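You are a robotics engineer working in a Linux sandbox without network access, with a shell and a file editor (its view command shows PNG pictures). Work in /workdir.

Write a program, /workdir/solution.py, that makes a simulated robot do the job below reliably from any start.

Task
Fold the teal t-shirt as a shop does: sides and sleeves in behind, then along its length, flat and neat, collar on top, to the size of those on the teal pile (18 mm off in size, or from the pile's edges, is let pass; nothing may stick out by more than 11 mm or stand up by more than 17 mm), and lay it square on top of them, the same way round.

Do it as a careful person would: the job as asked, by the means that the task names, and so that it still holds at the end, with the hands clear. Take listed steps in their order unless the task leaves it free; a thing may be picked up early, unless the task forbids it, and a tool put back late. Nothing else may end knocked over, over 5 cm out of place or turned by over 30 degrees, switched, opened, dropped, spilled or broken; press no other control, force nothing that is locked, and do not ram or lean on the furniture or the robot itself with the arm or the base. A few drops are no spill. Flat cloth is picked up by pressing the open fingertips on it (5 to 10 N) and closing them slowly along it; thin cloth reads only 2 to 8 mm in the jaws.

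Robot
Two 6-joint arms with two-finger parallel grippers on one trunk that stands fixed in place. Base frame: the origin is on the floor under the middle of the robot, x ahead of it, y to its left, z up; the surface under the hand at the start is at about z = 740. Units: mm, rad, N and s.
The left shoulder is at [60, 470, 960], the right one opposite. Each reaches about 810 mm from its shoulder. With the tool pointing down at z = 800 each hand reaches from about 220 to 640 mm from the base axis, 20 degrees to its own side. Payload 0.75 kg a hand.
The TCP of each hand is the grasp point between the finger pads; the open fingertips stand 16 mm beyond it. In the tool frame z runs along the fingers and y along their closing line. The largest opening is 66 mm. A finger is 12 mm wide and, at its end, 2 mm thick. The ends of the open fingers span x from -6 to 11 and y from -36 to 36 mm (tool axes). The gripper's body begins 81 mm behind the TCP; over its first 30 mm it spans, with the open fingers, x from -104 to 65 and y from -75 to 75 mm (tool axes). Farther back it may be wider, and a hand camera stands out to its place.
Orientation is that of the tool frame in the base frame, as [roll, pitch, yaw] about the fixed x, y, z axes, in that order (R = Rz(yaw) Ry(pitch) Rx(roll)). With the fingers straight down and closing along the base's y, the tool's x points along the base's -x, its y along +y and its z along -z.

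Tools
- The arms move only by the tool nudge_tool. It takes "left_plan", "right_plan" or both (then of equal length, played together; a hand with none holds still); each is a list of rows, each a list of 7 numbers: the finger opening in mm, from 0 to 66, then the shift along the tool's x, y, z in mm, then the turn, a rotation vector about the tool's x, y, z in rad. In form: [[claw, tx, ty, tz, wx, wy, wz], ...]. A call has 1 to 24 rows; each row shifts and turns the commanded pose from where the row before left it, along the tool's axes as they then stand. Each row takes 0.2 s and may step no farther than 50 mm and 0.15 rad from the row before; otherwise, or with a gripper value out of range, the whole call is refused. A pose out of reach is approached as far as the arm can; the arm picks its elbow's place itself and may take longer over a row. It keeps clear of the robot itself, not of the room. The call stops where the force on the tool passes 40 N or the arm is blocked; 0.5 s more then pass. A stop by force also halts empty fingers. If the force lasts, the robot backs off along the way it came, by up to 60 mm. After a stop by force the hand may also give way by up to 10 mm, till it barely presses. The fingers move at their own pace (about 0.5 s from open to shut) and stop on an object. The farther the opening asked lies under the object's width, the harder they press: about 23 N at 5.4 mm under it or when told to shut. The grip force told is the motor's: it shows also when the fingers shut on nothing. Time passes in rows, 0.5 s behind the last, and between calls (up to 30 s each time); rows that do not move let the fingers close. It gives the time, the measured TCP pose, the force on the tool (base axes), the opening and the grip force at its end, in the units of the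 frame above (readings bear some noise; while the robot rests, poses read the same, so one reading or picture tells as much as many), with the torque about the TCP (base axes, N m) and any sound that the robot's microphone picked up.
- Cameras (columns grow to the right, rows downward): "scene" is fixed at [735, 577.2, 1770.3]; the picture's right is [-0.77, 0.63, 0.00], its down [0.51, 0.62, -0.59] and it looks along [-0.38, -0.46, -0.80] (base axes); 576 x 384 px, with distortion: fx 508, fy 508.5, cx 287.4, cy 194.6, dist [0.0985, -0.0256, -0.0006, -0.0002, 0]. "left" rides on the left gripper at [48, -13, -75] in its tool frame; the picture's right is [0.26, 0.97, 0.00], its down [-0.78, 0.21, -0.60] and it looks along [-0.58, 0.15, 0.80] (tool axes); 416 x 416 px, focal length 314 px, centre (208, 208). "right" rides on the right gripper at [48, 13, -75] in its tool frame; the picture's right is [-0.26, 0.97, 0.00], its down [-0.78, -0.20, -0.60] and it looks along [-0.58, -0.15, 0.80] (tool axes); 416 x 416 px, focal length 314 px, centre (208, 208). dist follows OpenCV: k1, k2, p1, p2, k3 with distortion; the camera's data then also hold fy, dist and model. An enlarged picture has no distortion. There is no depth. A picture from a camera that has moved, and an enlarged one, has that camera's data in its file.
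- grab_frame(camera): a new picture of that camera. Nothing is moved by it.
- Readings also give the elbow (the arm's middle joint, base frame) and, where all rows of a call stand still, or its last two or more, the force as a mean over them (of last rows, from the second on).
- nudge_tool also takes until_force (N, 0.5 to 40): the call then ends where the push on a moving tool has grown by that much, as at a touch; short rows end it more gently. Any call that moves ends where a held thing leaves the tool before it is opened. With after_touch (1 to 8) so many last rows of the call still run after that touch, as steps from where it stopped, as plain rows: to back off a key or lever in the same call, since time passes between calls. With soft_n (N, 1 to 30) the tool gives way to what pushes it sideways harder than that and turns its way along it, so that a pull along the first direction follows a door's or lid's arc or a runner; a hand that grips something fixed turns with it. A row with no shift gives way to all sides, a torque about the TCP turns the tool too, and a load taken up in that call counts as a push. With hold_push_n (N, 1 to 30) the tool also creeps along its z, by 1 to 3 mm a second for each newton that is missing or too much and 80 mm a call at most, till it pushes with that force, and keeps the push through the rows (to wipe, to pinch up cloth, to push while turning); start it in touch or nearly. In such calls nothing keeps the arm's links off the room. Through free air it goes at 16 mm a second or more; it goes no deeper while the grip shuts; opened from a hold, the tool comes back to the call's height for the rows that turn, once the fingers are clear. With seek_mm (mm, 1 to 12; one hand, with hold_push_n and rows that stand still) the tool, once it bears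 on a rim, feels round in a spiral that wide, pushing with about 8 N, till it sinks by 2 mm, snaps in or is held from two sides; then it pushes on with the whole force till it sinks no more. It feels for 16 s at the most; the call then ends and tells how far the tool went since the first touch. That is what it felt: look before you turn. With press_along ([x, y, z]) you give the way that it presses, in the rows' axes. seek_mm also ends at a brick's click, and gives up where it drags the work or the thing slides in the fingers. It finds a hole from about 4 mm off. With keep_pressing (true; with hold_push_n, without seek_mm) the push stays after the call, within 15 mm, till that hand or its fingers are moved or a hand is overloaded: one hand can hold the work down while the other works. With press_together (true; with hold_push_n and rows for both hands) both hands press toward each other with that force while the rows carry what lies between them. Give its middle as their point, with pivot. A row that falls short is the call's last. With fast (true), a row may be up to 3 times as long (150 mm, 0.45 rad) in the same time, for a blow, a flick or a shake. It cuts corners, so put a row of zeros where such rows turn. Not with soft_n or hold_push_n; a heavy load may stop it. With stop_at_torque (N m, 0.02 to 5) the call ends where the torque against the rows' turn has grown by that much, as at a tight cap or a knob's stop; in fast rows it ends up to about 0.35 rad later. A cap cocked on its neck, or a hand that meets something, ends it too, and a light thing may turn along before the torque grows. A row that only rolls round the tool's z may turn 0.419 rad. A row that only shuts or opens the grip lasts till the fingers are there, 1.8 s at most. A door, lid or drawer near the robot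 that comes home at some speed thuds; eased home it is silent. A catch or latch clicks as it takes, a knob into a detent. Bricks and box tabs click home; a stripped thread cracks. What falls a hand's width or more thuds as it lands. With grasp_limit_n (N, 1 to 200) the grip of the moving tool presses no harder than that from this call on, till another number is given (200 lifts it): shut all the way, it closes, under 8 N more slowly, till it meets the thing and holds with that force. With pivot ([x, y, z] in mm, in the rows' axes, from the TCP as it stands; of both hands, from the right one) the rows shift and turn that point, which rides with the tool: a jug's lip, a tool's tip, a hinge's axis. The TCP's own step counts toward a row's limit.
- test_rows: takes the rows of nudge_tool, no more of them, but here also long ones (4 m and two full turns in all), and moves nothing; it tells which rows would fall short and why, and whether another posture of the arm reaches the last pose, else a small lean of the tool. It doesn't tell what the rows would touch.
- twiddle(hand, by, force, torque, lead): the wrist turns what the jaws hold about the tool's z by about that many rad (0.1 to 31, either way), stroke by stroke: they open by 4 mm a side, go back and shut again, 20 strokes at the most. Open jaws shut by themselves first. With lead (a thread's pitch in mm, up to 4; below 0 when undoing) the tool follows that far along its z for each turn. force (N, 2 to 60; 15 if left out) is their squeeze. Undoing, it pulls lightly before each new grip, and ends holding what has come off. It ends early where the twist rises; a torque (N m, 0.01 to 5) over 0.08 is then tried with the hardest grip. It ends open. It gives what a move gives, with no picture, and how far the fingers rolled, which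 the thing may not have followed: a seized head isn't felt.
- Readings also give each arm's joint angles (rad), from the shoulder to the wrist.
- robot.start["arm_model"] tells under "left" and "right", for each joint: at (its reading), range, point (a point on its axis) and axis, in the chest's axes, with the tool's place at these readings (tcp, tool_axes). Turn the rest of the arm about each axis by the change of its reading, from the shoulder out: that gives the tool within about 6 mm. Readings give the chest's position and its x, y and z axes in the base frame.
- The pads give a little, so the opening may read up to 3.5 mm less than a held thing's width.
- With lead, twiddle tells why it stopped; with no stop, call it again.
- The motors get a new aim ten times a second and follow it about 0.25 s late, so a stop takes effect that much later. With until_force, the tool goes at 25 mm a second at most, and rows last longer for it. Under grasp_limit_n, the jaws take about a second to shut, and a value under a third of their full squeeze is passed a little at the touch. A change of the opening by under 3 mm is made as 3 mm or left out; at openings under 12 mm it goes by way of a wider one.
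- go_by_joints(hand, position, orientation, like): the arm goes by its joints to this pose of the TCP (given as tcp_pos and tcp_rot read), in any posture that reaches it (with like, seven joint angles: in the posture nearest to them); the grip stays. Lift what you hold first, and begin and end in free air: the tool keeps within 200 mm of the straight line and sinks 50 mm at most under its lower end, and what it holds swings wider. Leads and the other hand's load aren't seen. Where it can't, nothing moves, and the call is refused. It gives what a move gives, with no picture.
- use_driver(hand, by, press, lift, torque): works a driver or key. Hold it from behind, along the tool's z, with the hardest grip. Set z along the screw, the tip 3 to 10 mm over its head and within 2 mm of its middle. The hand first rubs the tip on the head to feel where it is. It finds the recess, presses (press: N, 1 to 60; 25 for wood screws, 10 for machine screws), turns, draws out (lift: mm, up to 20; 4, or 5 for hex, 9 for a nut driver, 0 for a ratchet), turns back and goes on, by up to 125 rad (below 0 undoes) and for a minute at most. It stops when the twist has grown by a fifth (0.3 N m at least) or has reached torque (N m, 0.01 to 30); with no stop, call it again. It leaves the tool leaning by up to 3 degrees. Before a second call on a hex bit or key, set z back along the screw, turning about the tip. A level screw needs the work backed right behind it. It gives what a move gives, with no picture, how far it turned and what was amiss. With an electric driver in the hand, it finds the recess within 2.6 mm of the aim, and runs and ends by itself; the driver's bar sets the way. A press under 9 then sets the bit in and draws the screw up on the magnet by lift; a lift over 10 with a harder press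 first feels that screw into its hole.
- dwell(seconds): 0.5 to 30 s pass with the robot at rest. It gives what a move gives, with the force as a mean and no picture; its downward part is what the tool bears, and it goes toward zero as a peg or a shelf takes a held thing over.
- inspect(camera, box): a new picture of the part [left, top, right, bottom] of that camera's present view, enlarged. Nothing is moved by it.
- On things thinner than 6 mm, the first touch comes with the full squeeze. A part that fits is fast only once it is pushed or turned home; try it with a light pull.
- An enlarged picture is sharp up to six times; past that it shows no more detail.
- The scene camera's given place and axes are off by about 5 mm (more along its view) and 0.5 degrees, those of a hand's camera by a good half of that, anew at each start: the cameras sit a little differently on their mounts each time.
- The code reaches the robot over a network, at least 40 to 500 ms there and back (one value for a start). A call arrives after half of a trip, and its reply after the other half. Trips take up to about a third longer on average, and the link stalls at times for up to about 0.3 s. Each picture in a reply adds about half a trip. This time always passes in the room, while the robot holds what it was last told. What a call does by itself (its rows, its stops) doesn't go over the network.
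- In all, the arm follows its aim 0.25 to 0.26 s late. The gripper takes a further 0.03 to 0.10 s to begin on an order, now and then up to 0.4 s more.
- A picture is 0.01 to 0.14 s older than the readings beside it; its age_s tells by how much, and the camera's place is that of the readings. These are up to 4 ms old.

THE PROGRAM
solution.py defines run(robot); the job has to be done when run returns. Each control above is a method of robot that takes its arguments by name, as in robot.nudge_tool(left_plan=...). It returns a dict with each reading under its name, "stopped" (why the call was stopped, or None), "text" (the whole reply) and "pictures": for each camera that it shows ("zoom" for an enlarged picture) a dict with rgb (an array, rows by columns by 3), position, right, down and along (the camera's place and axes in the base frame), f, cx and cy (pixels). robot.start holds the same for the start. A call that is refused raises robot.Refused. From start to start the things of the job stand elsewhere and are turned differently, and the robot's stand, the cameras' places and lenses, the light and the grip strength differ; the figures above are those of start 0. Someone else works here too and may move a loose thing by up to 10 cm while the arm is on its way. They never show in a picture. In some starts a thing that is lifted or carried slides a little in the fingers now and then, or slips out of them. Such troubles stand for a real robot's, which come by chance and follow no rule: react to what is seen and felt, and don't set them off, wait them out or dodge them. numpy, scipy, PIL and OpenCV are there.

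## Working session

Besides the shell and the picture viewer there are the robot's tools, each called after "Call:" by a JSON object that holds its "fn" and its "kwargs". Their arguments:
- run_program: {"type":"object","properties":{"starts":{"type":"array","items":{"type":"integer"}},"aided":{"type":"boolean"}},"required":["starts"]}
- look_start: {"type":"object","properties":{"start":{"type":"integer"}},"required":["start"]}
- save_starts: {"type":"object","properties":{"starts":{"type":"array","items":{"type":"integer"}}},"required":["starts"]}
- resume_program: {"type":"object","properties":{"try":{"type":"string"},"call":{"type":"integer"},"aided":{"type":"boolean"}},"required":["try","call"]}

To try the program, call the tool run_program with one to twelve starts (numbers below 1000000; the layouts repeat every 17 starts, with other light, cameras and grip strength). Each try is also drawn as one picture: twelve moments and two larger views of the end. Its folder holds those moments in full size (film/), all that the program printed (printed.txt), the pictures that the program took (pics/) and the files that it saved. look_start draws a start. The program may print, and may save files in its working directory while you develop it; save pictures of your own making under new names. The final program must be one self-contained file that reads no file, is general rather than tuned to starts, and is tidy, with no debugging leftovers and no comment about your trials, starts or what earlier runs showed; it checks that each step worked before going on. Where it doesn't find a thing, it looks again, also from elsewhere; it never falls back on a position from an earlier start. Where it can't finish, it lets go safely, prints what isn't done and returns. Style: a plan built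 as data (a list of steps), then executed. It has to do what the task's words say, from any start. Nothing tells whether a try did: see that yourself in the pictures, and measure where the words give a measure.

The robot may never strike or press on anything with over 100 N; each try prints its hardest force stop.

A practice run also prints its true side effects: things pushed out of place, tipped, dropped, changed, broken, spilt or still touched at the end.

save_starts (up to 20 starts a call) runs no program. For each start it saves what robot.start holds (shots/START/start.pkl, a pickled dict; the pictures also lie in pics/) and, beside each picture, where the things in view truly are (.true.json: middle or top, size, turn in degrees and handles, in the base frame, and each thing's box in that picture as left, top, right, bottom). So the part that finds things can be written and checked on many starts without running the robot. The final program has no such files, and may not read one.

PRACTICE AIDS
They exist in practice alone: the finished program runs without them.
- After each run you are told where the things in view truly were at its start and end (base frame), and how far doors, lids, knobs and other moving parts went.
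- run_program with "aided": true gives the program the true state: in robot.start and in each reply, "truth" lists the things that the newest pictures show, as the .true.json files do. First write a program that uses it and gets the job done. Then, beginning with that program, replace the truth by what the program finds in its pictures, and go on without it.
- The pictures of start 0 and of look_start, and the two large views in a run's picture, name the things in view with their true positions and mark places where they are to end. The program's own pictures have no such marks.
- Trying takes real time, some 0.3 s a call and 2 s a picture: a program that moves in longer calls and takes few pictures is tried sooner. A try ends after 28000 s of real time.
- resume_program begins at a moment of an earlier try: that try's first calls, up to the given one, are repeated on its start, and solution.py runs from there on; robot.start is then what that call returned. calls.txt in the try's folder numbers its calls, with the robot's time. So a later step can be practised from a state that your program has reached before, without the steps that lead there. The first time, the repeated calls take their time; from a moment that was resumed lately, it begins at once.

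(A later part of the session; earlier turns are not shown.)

View /tmp/a.png

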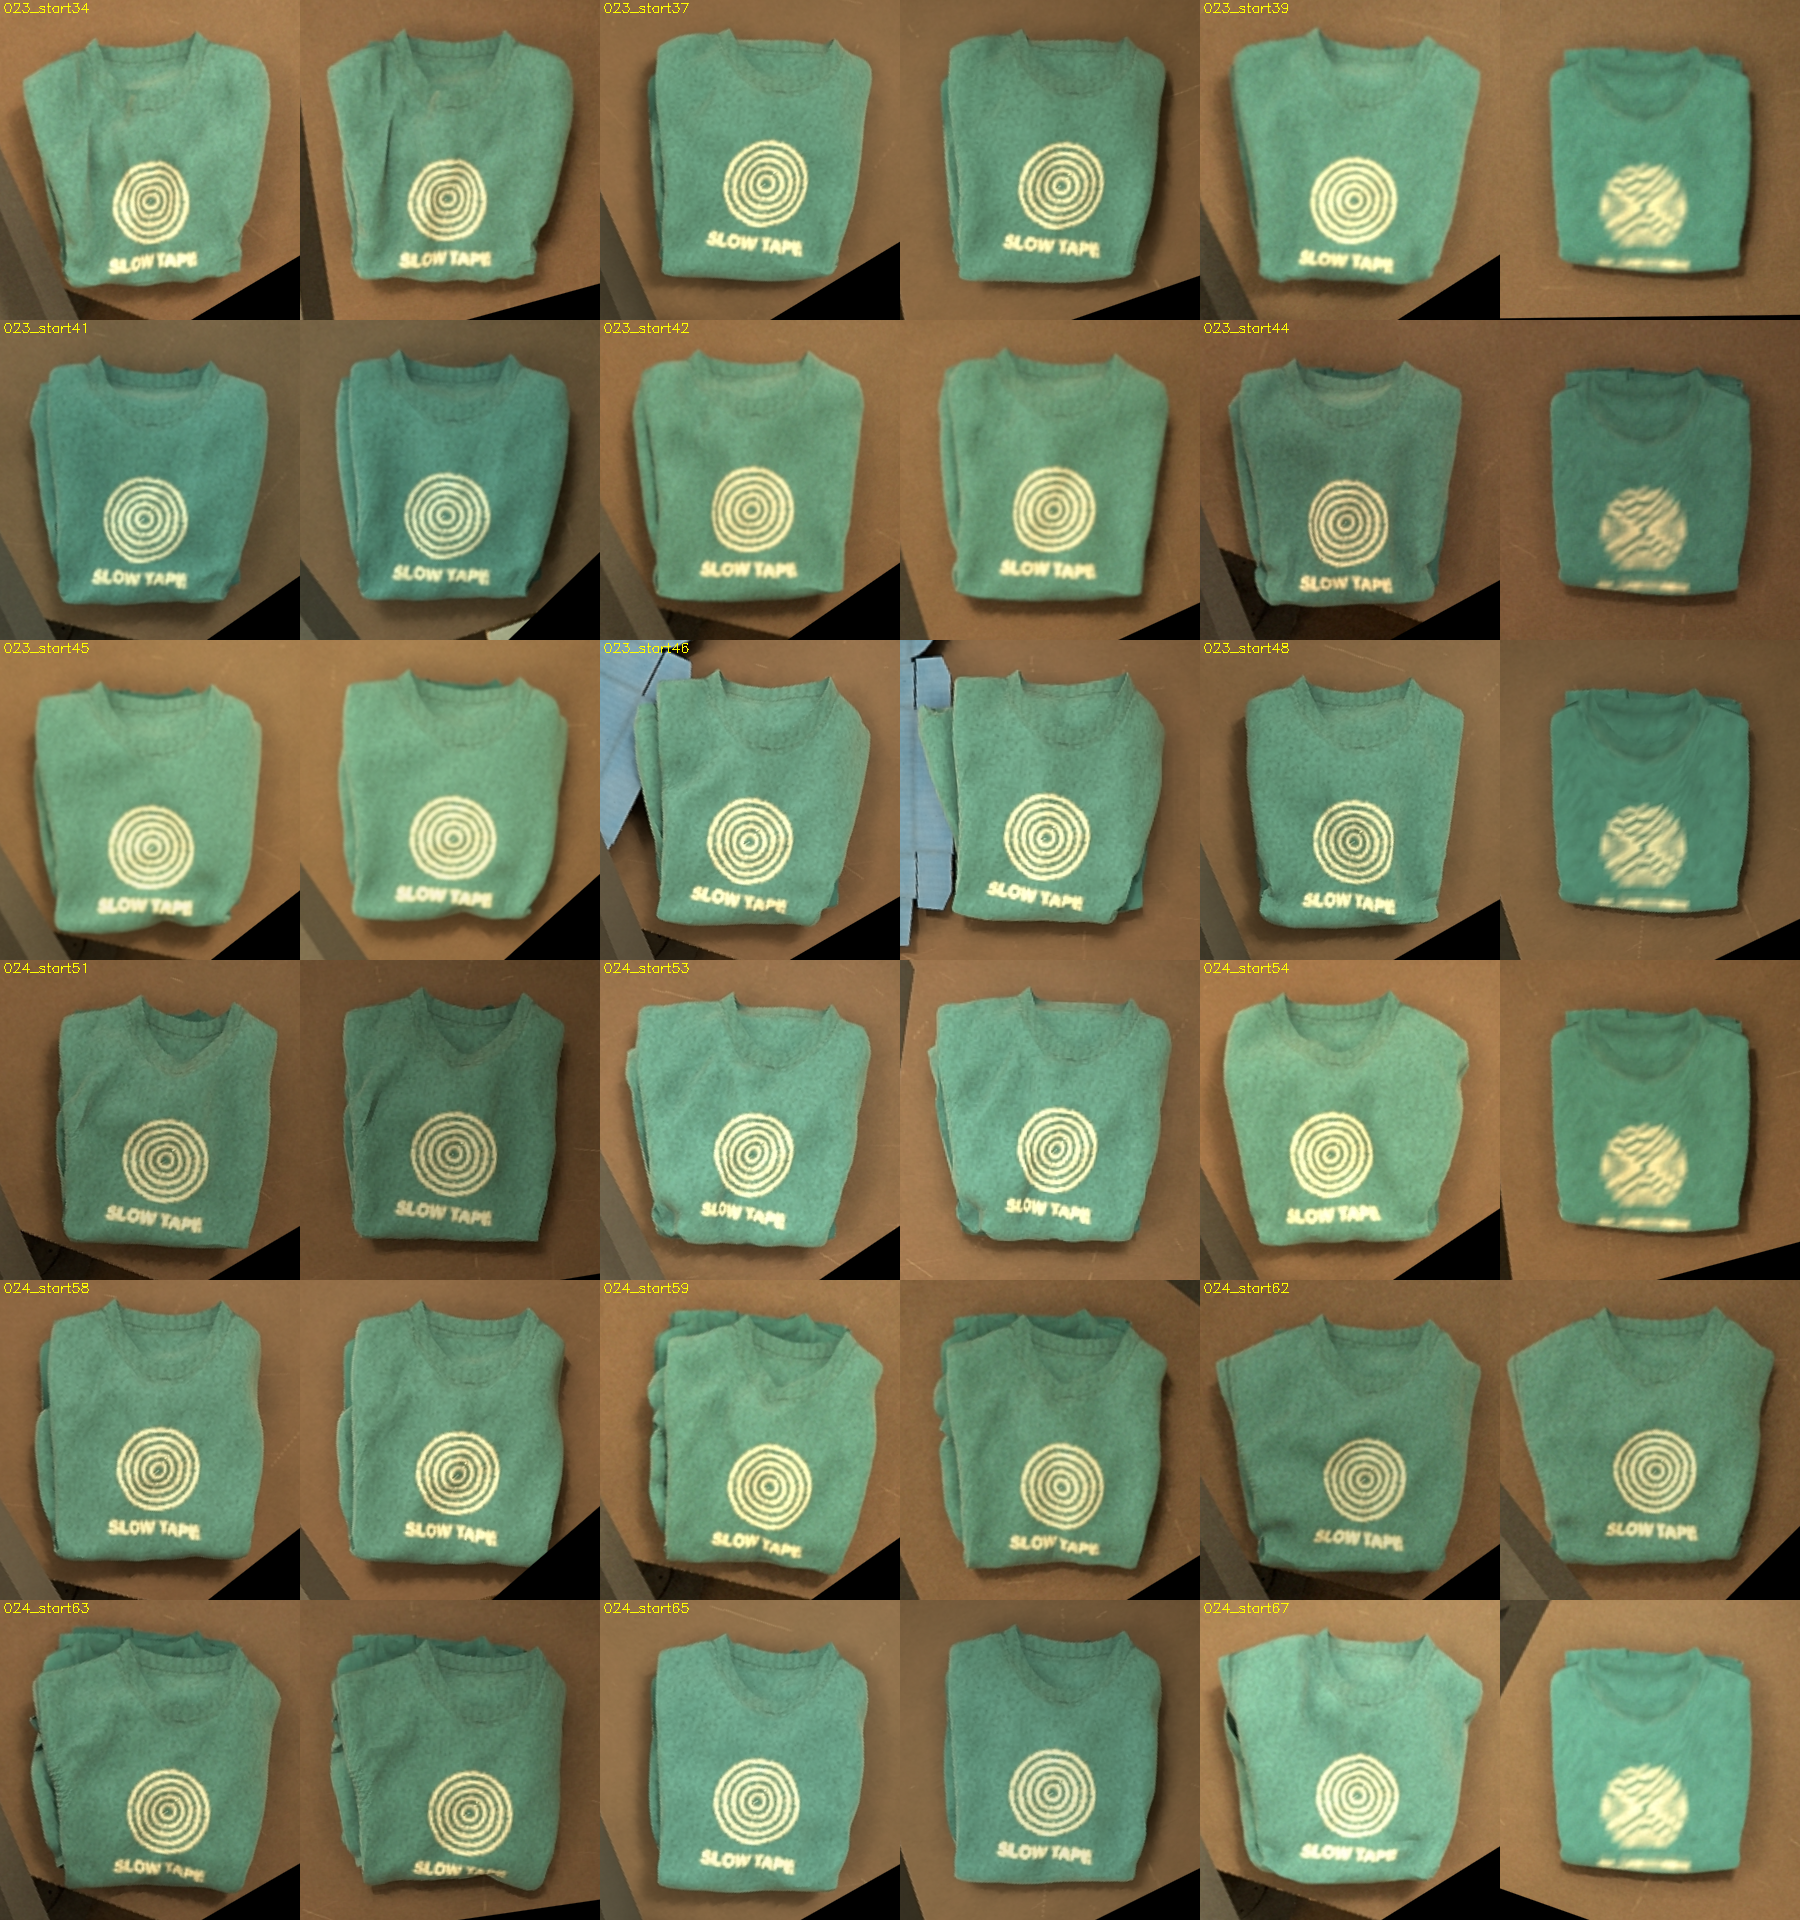

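```bash
cd /workdir; ls runs/025_start70 | head -40; head -c 1500 runs/025_start70/calls.txt; ls runs/025_start70/pics | head -8; ls runs/025_start70/pics | wc -l; cat runs/025_start70/pics/$(ls runs/025_start70/pics | grep -v true | grep json | tail -1); python3 -m pyflakes --version; python3 -m pycodestyle --version
```

```text
calls.txt
f0.png
f1.png
film
film.png
g1.png
g1z.png
g2.png
g2z.png
log.txt
m0.png
m2.png
m4.png
m5.png
p.png
p_1.png
pics
printed.txt
solution.py
views.pkl
1 5.1 s nudge_tool
2 5.3 s grab_frame
3 5.7 s grab_frame
4 11.0 s nudge_tool
5 11.2 s grab_frame
6 11.6 s grab_frame
7 13.3 s nudge_tool
8 13.7 s grab_frame
9 14.1 s grab_frame
10 16.6 s nudge_tool
11 16.8 s grab_frame
12 17.3 s grab_frame
13 21.2 s nudge_tool
14 21.4 s grab_frame
15 21.8 s grab_frame
16 23.7 s nudge_tool
17 23.9 s grab_frame
18 24.3 s grab_frame
19 25.8 s nudge_tool
20 26.1 s grab_frame
21 26.5 s grab_frame
22 28.1 s nudge_tool
23 28.4 s grab_frame
24 28.8 s grab_frame
25 34.6 s nudge_tool
26 35.6 s nudge_tool
27 35.8 s grab_frame
28 41.6 s nudge_tool
29 42.9 s nudge_tool
30 46.3 s nudge_tool
31 51.8 s nudge_tool
32 57.5 s nudge_tool
33 59.8 s nudge_tool
34 60.8 s nudge_tool
35 61.1 s grab_frame
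36 66.6 s nudge_tool
37 69.8 s nudge_tool
38 71.3 s nudge_tool
39 76.3 s nudge_tool
40 82.6 s nudge_tool
41 82.9 s grab_frame
42 87.7 s nudge_tool
43 94.9 s nudge_tool
44 96.8 s nudge_tool
45 100.0 s nudge_tool
46 103.9 s nudge_tool
47 110.5 s nudge_tool
48 112.2 s nudge_tool
49 117.7 s nudge_tool
50 118.0 s grab_frame
51 118.3 s grab_frame
52 120.0 s nudge_tool
53 120.3 s grab_frame
54 120.7 s grab_frame
55 121.0 s grab_frame
56 127.1 s nudge_tool
57 128.5 s nudge_tool
58 135.7 s nudge_tool
59 141.3 s nudge_tool
60 142.3 s nudge_tool
61 147.3 s nudge_tool
62 148.4 s nudge_tool
63 150.0 s nudge_tool
64 151.5 s nudge_tool
65 157.1 s nudge_tool
66 158.0 s nudge_tool
67 158.3 s grab_frame
68 158.8 s grab_frame
69 160.6 s nudge_tool
70 160.8 s grab_frame
71 161.2 s grab_000_left.json
000_left.png
000_right.json
000_right.png
000_scene.json
000_scene.png
003_left.json
003_left.png
102
{"position": [394.8, -263.0, 1254.2], "right": [0.7586, -0.6515, 0.0136], "down": [-0.6356, -0.7444, -0.205], "along": [0.1436, 0.1468, -0.9787], "f": 314.5, "cx": 208.0, "cy": 208.0, "age_s": 0.017}
python3.13: No module named pyflakes
python3.13: No module named pycodestyle
```

```bash
cd /workdir; for s in 69 72; do grep -B2 -A1 -E "NOTE|RECLOSE" runs/025_start$s/log.txt | cut -c1-330; echo; done; for s in 68 69 70 72 74 77 78 79 80 81 83 84; do echo "$s $(grep -hE '^(M4|M5|F0)' runs/025_start$s/log.txt | tr -s ' ' | tr '\n' '|' | cut -c1-330)"; done
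```

```text
PAIR [474. -76.] 412.4 3.086
 t 162.5  SHORT | l [283.  41. 927.] [ 0.    0.   -0.37] err [-3. -0. -9.] F [2.4, -3.2, -0.5] gap 4.5 | r [672. -89. 920.] [ 0.7   0.18 -0.11] err [ 11.  11. -16.] F [-3.3, -1.2, 0.2] gap 2.8
   NOTE right hand out of reach, approached as far as the arm can: row 7 (row 7: the arm is stretched; short by 8.0 mm and 0.035 rad)
 t 166.7   | l [ 596.  365. 1116.] [ 0.33 -0.08 -1.42] err [-5. -6. -5.] F [-4.7, 0.4, -3.0] gap 4.5 | r [ 665.  -43. 1103.] [ 0.93  0.69 -1.39] err [ 10.   6. -10.] F [2.2, 1.8, 0.9] gap 2.4
--
 t 202.7   | l [444. 351. 766.] [ 0.   -0.03 -1.44] err [-10.  -8.   6.] F [-2.1, -0.3, 2.2] gap 2.8 | r [510. -83. 757.] [0.01 0.03 1.76] err [ 13.  -4. -11.] F [5.8, 4.8, -0.8] gap 3.8
 t 203.9  SHORT | l [466. 353. 765.] [ 0.   -0.03 -1.43] err [-9. -9.  4.] F [-3.3, 1.3, 2.3] gap 44.4 | r [526. -76. 767.] [0.02 0.05 1.77] err [ 7. -0. -1.] F [-4.8, -3.3, 1.0] gap 44.1
   NOTE right hand out of reach, approached as far as the arm can: row 3 (row 3: joint 2 at its end (1 is at the shoulder); short by 4.0 mm and 0.0 rad)
 t 204.7   | l [469. 353. 765.] [ 0.   -0.03 -1.43] err [ -9. -10.   4.] F [-2.1, 1.0, 1.0] gap 44.4 | r [526. -76. 768.] [0.02 0.05 1.77] err [ 6. -1.  0.] F [-4.3, -3.5, 0.9] gap 44.1

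 t 214.3   | l [434. 348. 780.] [ 0.   -0.01 -1.4 ] err [ 4. -3.  6.] F [0.2, 0.4, 1.1] gap 39.5 | r [502. -74. 778.] [0.01 0.01 1.72] err [5. 7. 4.] F [1.0, 0.7, 1.0] gap 40.0
 t 216.4 stopped in row 4 (left hand): the held thing left the tool; the commanded pose is now the measured one  | l [433. 348. 761.] [ 0.02 -0.02 -1.41] err [ 7. -6.  8.] F [-0.1, 0.3, 6.1] gap 26.2 | r [497. -77. 760.] [0.01 0.01 1.74] err [ 6. 11.  5.] F [-3.1, -2.9, 0.7] gap 26.5
   RECLOSE
 t 218.4   | l [436. 347. 761.] [ 0.03 -0.02 -1.41] err [ 3. -1.  8.] F [-3.7, 2.3, 12.3] gap 2.8 | r [500. -75. 760.] [0.03 0.03 1.74] err [3. 3. 8.] F [-1.2, -1.2, 3.9] gap 3.5
--
 t 334.5   | l [ 320. -186.  830.] [ 0.39 -0.5  -1.36] err [  2.   5. -13.] F [-1.0, 6.9, 0.9] gap 6.8 | r [ 338. -303.  835.] [0.08 0.82 1.81] err [ 4.  4. -9.] F [0.4, -0.1, 0.3] gap 6.2
 t 335.8  SHORT | l [ 275. -201.  820.] [ 0.4  -0.5  -1.36] err [ 4.  5. -9.] F [-0.4, 6.6, 1.6] gap 7.0 | r [ 309. -314.  817.] [0.09 0.82 1.8 ] err [14.  8. -6.] F [0.5, 0.8, 1.2] gap 6.2
   NOTE right hand out of reach, approached as far as the arm can: row 2 (row 2: joint 6 at its end (1 is at the shoulder); short by 11.0 mm and 0.0 rad)
 t 336.9  SHORT | l [ 276. -202.  818.] [ 0.4  -0.51 -1.35] err [ 7.  3. -7.] F [0.8, -3.5, 1.7] gap 7.0 | r [ 305. -316.  816.] [0.08 0.82 1.8 ] err [15. 10. -5.] F [1.3, 0.4, 0.8] gap 6.2
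   NOTE right hand out of reach, approached as far as the arm can: row 1 (row 1: joint 6 at its end (1 is at the shoulder); short by 8.0 mm and 0.0 rad)
 t 338.4  SHORT | l [ 266. -202.  810.] [ 0.41 -0.51 -1.34] err [ 15.   7. -15.] F [3.7, -6.5, 3.1] gap 44.2 | r [ 294. -318.  815.] [0.07 0.81 1.8 ] err [15. 11. -6.] F [1.7, -0.5, -0.8] gap 44.5
   NOTE right hand out of reach, approached as far as the arm can: row 3 (row 3: joint 6 at its end (1 is at the shoulder); short by 7.0 mm and 0.0 rad)
 t 339.5   | l [ 265. -201.  810.] [ 0.41 -0.51 -1.34] err [ 17.   8. -15.] F [2.5, -2.2, 2.7] gap 44.2 | r [ 288. -319.  817.] [0.07 0.81 1.79] err [11.  9. -3.] F [1.2, 0.3, -1.2] gap 44.5

68 M4 344 118708.0 [306. 176.] [ 272. -166.]|M5 [246. 33.] [ 0.995 -0.096] [348. 346. 346. 349. 350. 352. 354.] 478 [316. 4.]|F0 [289. 114.] [-0.186 0.983] [ 2. 1. 1. -0. -1. -1. -1. -0. -1. -1. -0. -0. -0. -0. -0. -1. 1. 1. 1. -0.] [266. 265. 266. 265. 265. 267. 267. 269. 267.] [-257. 224.] [-94. -92.]|
69 M4 332 129848.0 [282. 166.] [ 272. -166.]|M5 [257. 31.] [ 0.996 -0.091] [347. 348. 347. 348. 346. 348. 347.] 467 [304. 4.]|F0 [295. 114.] [-0.149 0.989] [ 1. 1. -0. 0. -0. -1. -1. 0. -0. 1. 1. 1. -0. 0. -0. 0. -0. -1. -1. 2.] [270. 269. 269. 267. 267. 265. 264. 264. 267.] [-245. 233.] [-83. -97.]|
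70 M4 342 129376.0 [292. 174.] [ 280. -168.]|M5 [254. 30.] [ 0.998 -0.063] [349. 347. 347. 349. 351. 353. 353.] 472 [309. 2.]|F0 [286. 113.] [-0.186 0.983] [ 1. 1. -0. -0. -1. -1. -0. -1. -0. 0. 0. 0. -0. -0. 0. 0. 1. 0. -1. -3.] [266. 265. 265. 266. 266. 267. 266. 266. 250.] [-259. 217.] [-97. -90.]|
72 M4 350 125448.0 [286. 172.] [ 280. -178.]|M5 [258. 33.] [ 0.995 -0.098] [350. 350. 350. 351. 352. 354. 354.] 469 [307. 5.]|F0 [291. 114.] [-0.164 0.986] [ 2. -0. 1. 0. -1. -0. -1. -1. -0. 0. 1. 0. 0. -0. 0. 1. -0. -1. -2. -4.] [266. 266. 264. 265. 264. 263. 262. 261. 260.] [-251. 228.] [-88. -91.]|
74 M4 350 119628.0 [298. 182.] [ 288. -168.]|M5 [250. 23.] [ 1. -0.027] [346. 340. 342. 344. 348. 350. 348.] 477 [316. 1.]|F0 [290. 114.] [-0.17 0.985] [ 3. 2. 0. 1. -0. -1. -1. -1. -1. -1. -0. -0. 0. 1. -1. 0. 1. 1. -2. -3.] [274. 272. 274. 272. 273. 273. 273. 270. 268.] [-266. 216.] [-103. -93.]|
77 M4 338 130336.0 [272. 166.] [ 280. -172.]|M5 [245. 38.] [ 0.998 -0.069] [341. 343. 343. 343. 347. 347. 347.] 481 [320. 1.]|F0 [289. 114.] [-0.176 0.984] [ 3. 1. 1. 0. -1. -1. -1. -1. -2. -2. 1. 0. 0. 0. -1. 0. 0. 1. 1. -0.] [262. 262. 262. 260. 261. 262. 264. 264. 266.] [-260. 218.] [-98. -90.]|
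78 M4 334 132508.0 [270. 180.] [ 270. -154.]|M5 [254. 34.] [ 0.99 -0.139] [353. 350. 350. 351. 352. 354. 354.] 471 [307. 0.]|F0 [288. 114.] [-0.178 0.984] [ 2. 1. 1. -0. 0. -1. -1. -1. -2. -1. 1. -0. -0. -0. 1. 1. 1. 0. 0. -3.] [265. 265. 266. 266. 266. 268. 267. 266. 264.] [-237. 244.] [-73. -91.]|
79 M4 348 130372.0 [274. 210.] [ 264. -138.]|M5 [245. 27.] [ 0.999 -0.038] [346. 348. 348. 350. 350. 352. 354.] 473 [310. 1.]|F0 [289. 114.] [-0.179 0.984] [ 3. 2. 2. 0. -0. -1. -1. -1. -2. -1. -1. -1. -1. -1. -1. 1. 2. 3. 3. 3.] [262. 260. 260. 260. 262. 263. 265. 264. 265.] [-258. 219.] [-96. -90.]|
80 M4 342 123192.0 [292. 172.] [ 284. -170.]|M5 [254. 27.] [ 0.998 -0.067] [349. 348. 347. 351. 351. 351. 351.] 471 [307. 1.]|F0 [288. 113.] [-0.196 0.981] [ 5. 2. 1. -0. -0. -2. -2. -1. -2. -1. -0. -0. -0. -0. 0. 1. 1. 1. 1. 1.] [265. 265. 264. 264. 264. 264. 263. 265. 262.] [-255. 221.] [-93. -88.]|
81 M4 340 122388.0 [298. 184.] [ 264. -154.]|M5 [244. 33.] [ 0.998 -0.058] [349. 347. 347. 349. 350. 351. 350.] 483 [321. 1.]|F0 [292. 114.] [-0.178 0.984] [ 3. 2. 2. 1. -0. -0. -1. -1. -1. -1. -1. -0. -1. -0. -0. 0. 1. 1. 2. 0.] [270. 269. 271. 271. 272. 273. 273. 275. 273.] [-268. 212.] [-105. -89.]|
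83 M4 346 133624.0 [266. 160.] [ 270. -186.]|M5 [255. 29.] [ 0.995 -0.102] [344. 344. 344. 346. 348. 346. 346.] 474 [311. 6.]|F0 [292. 114.] [-0.159 0.987] [ 5. 3. 0. 0. -0. -1. -1. -2. -1. -2. -1. -0. -0. -0. 0. 1. 1. 1. 2. 2.] [267. 265. 266. 266. 266. 267. 266. 266. 266.] [-252. 227.] [-91. -93.]|
84 M4 342 128148.0 [278. 170.] [ 282. -172.]|M5 [252. 28.] [ 0.997 -0.073] [345. 342. 344. 347. 349. 351. 351.] 474 [310. 1.]|F0 [293. 114.] [-0.169 0.986] [ 2. 2. 1. 1. 0. -1. -1. -2. -2. -2. 0. 0. -0. -0. 0. 1. 1. 1. 0. -0.] [265. 264. 264. 264. 263. 262. 262. 261. 264.] [-249. 228.] [-87. -90.]|
```

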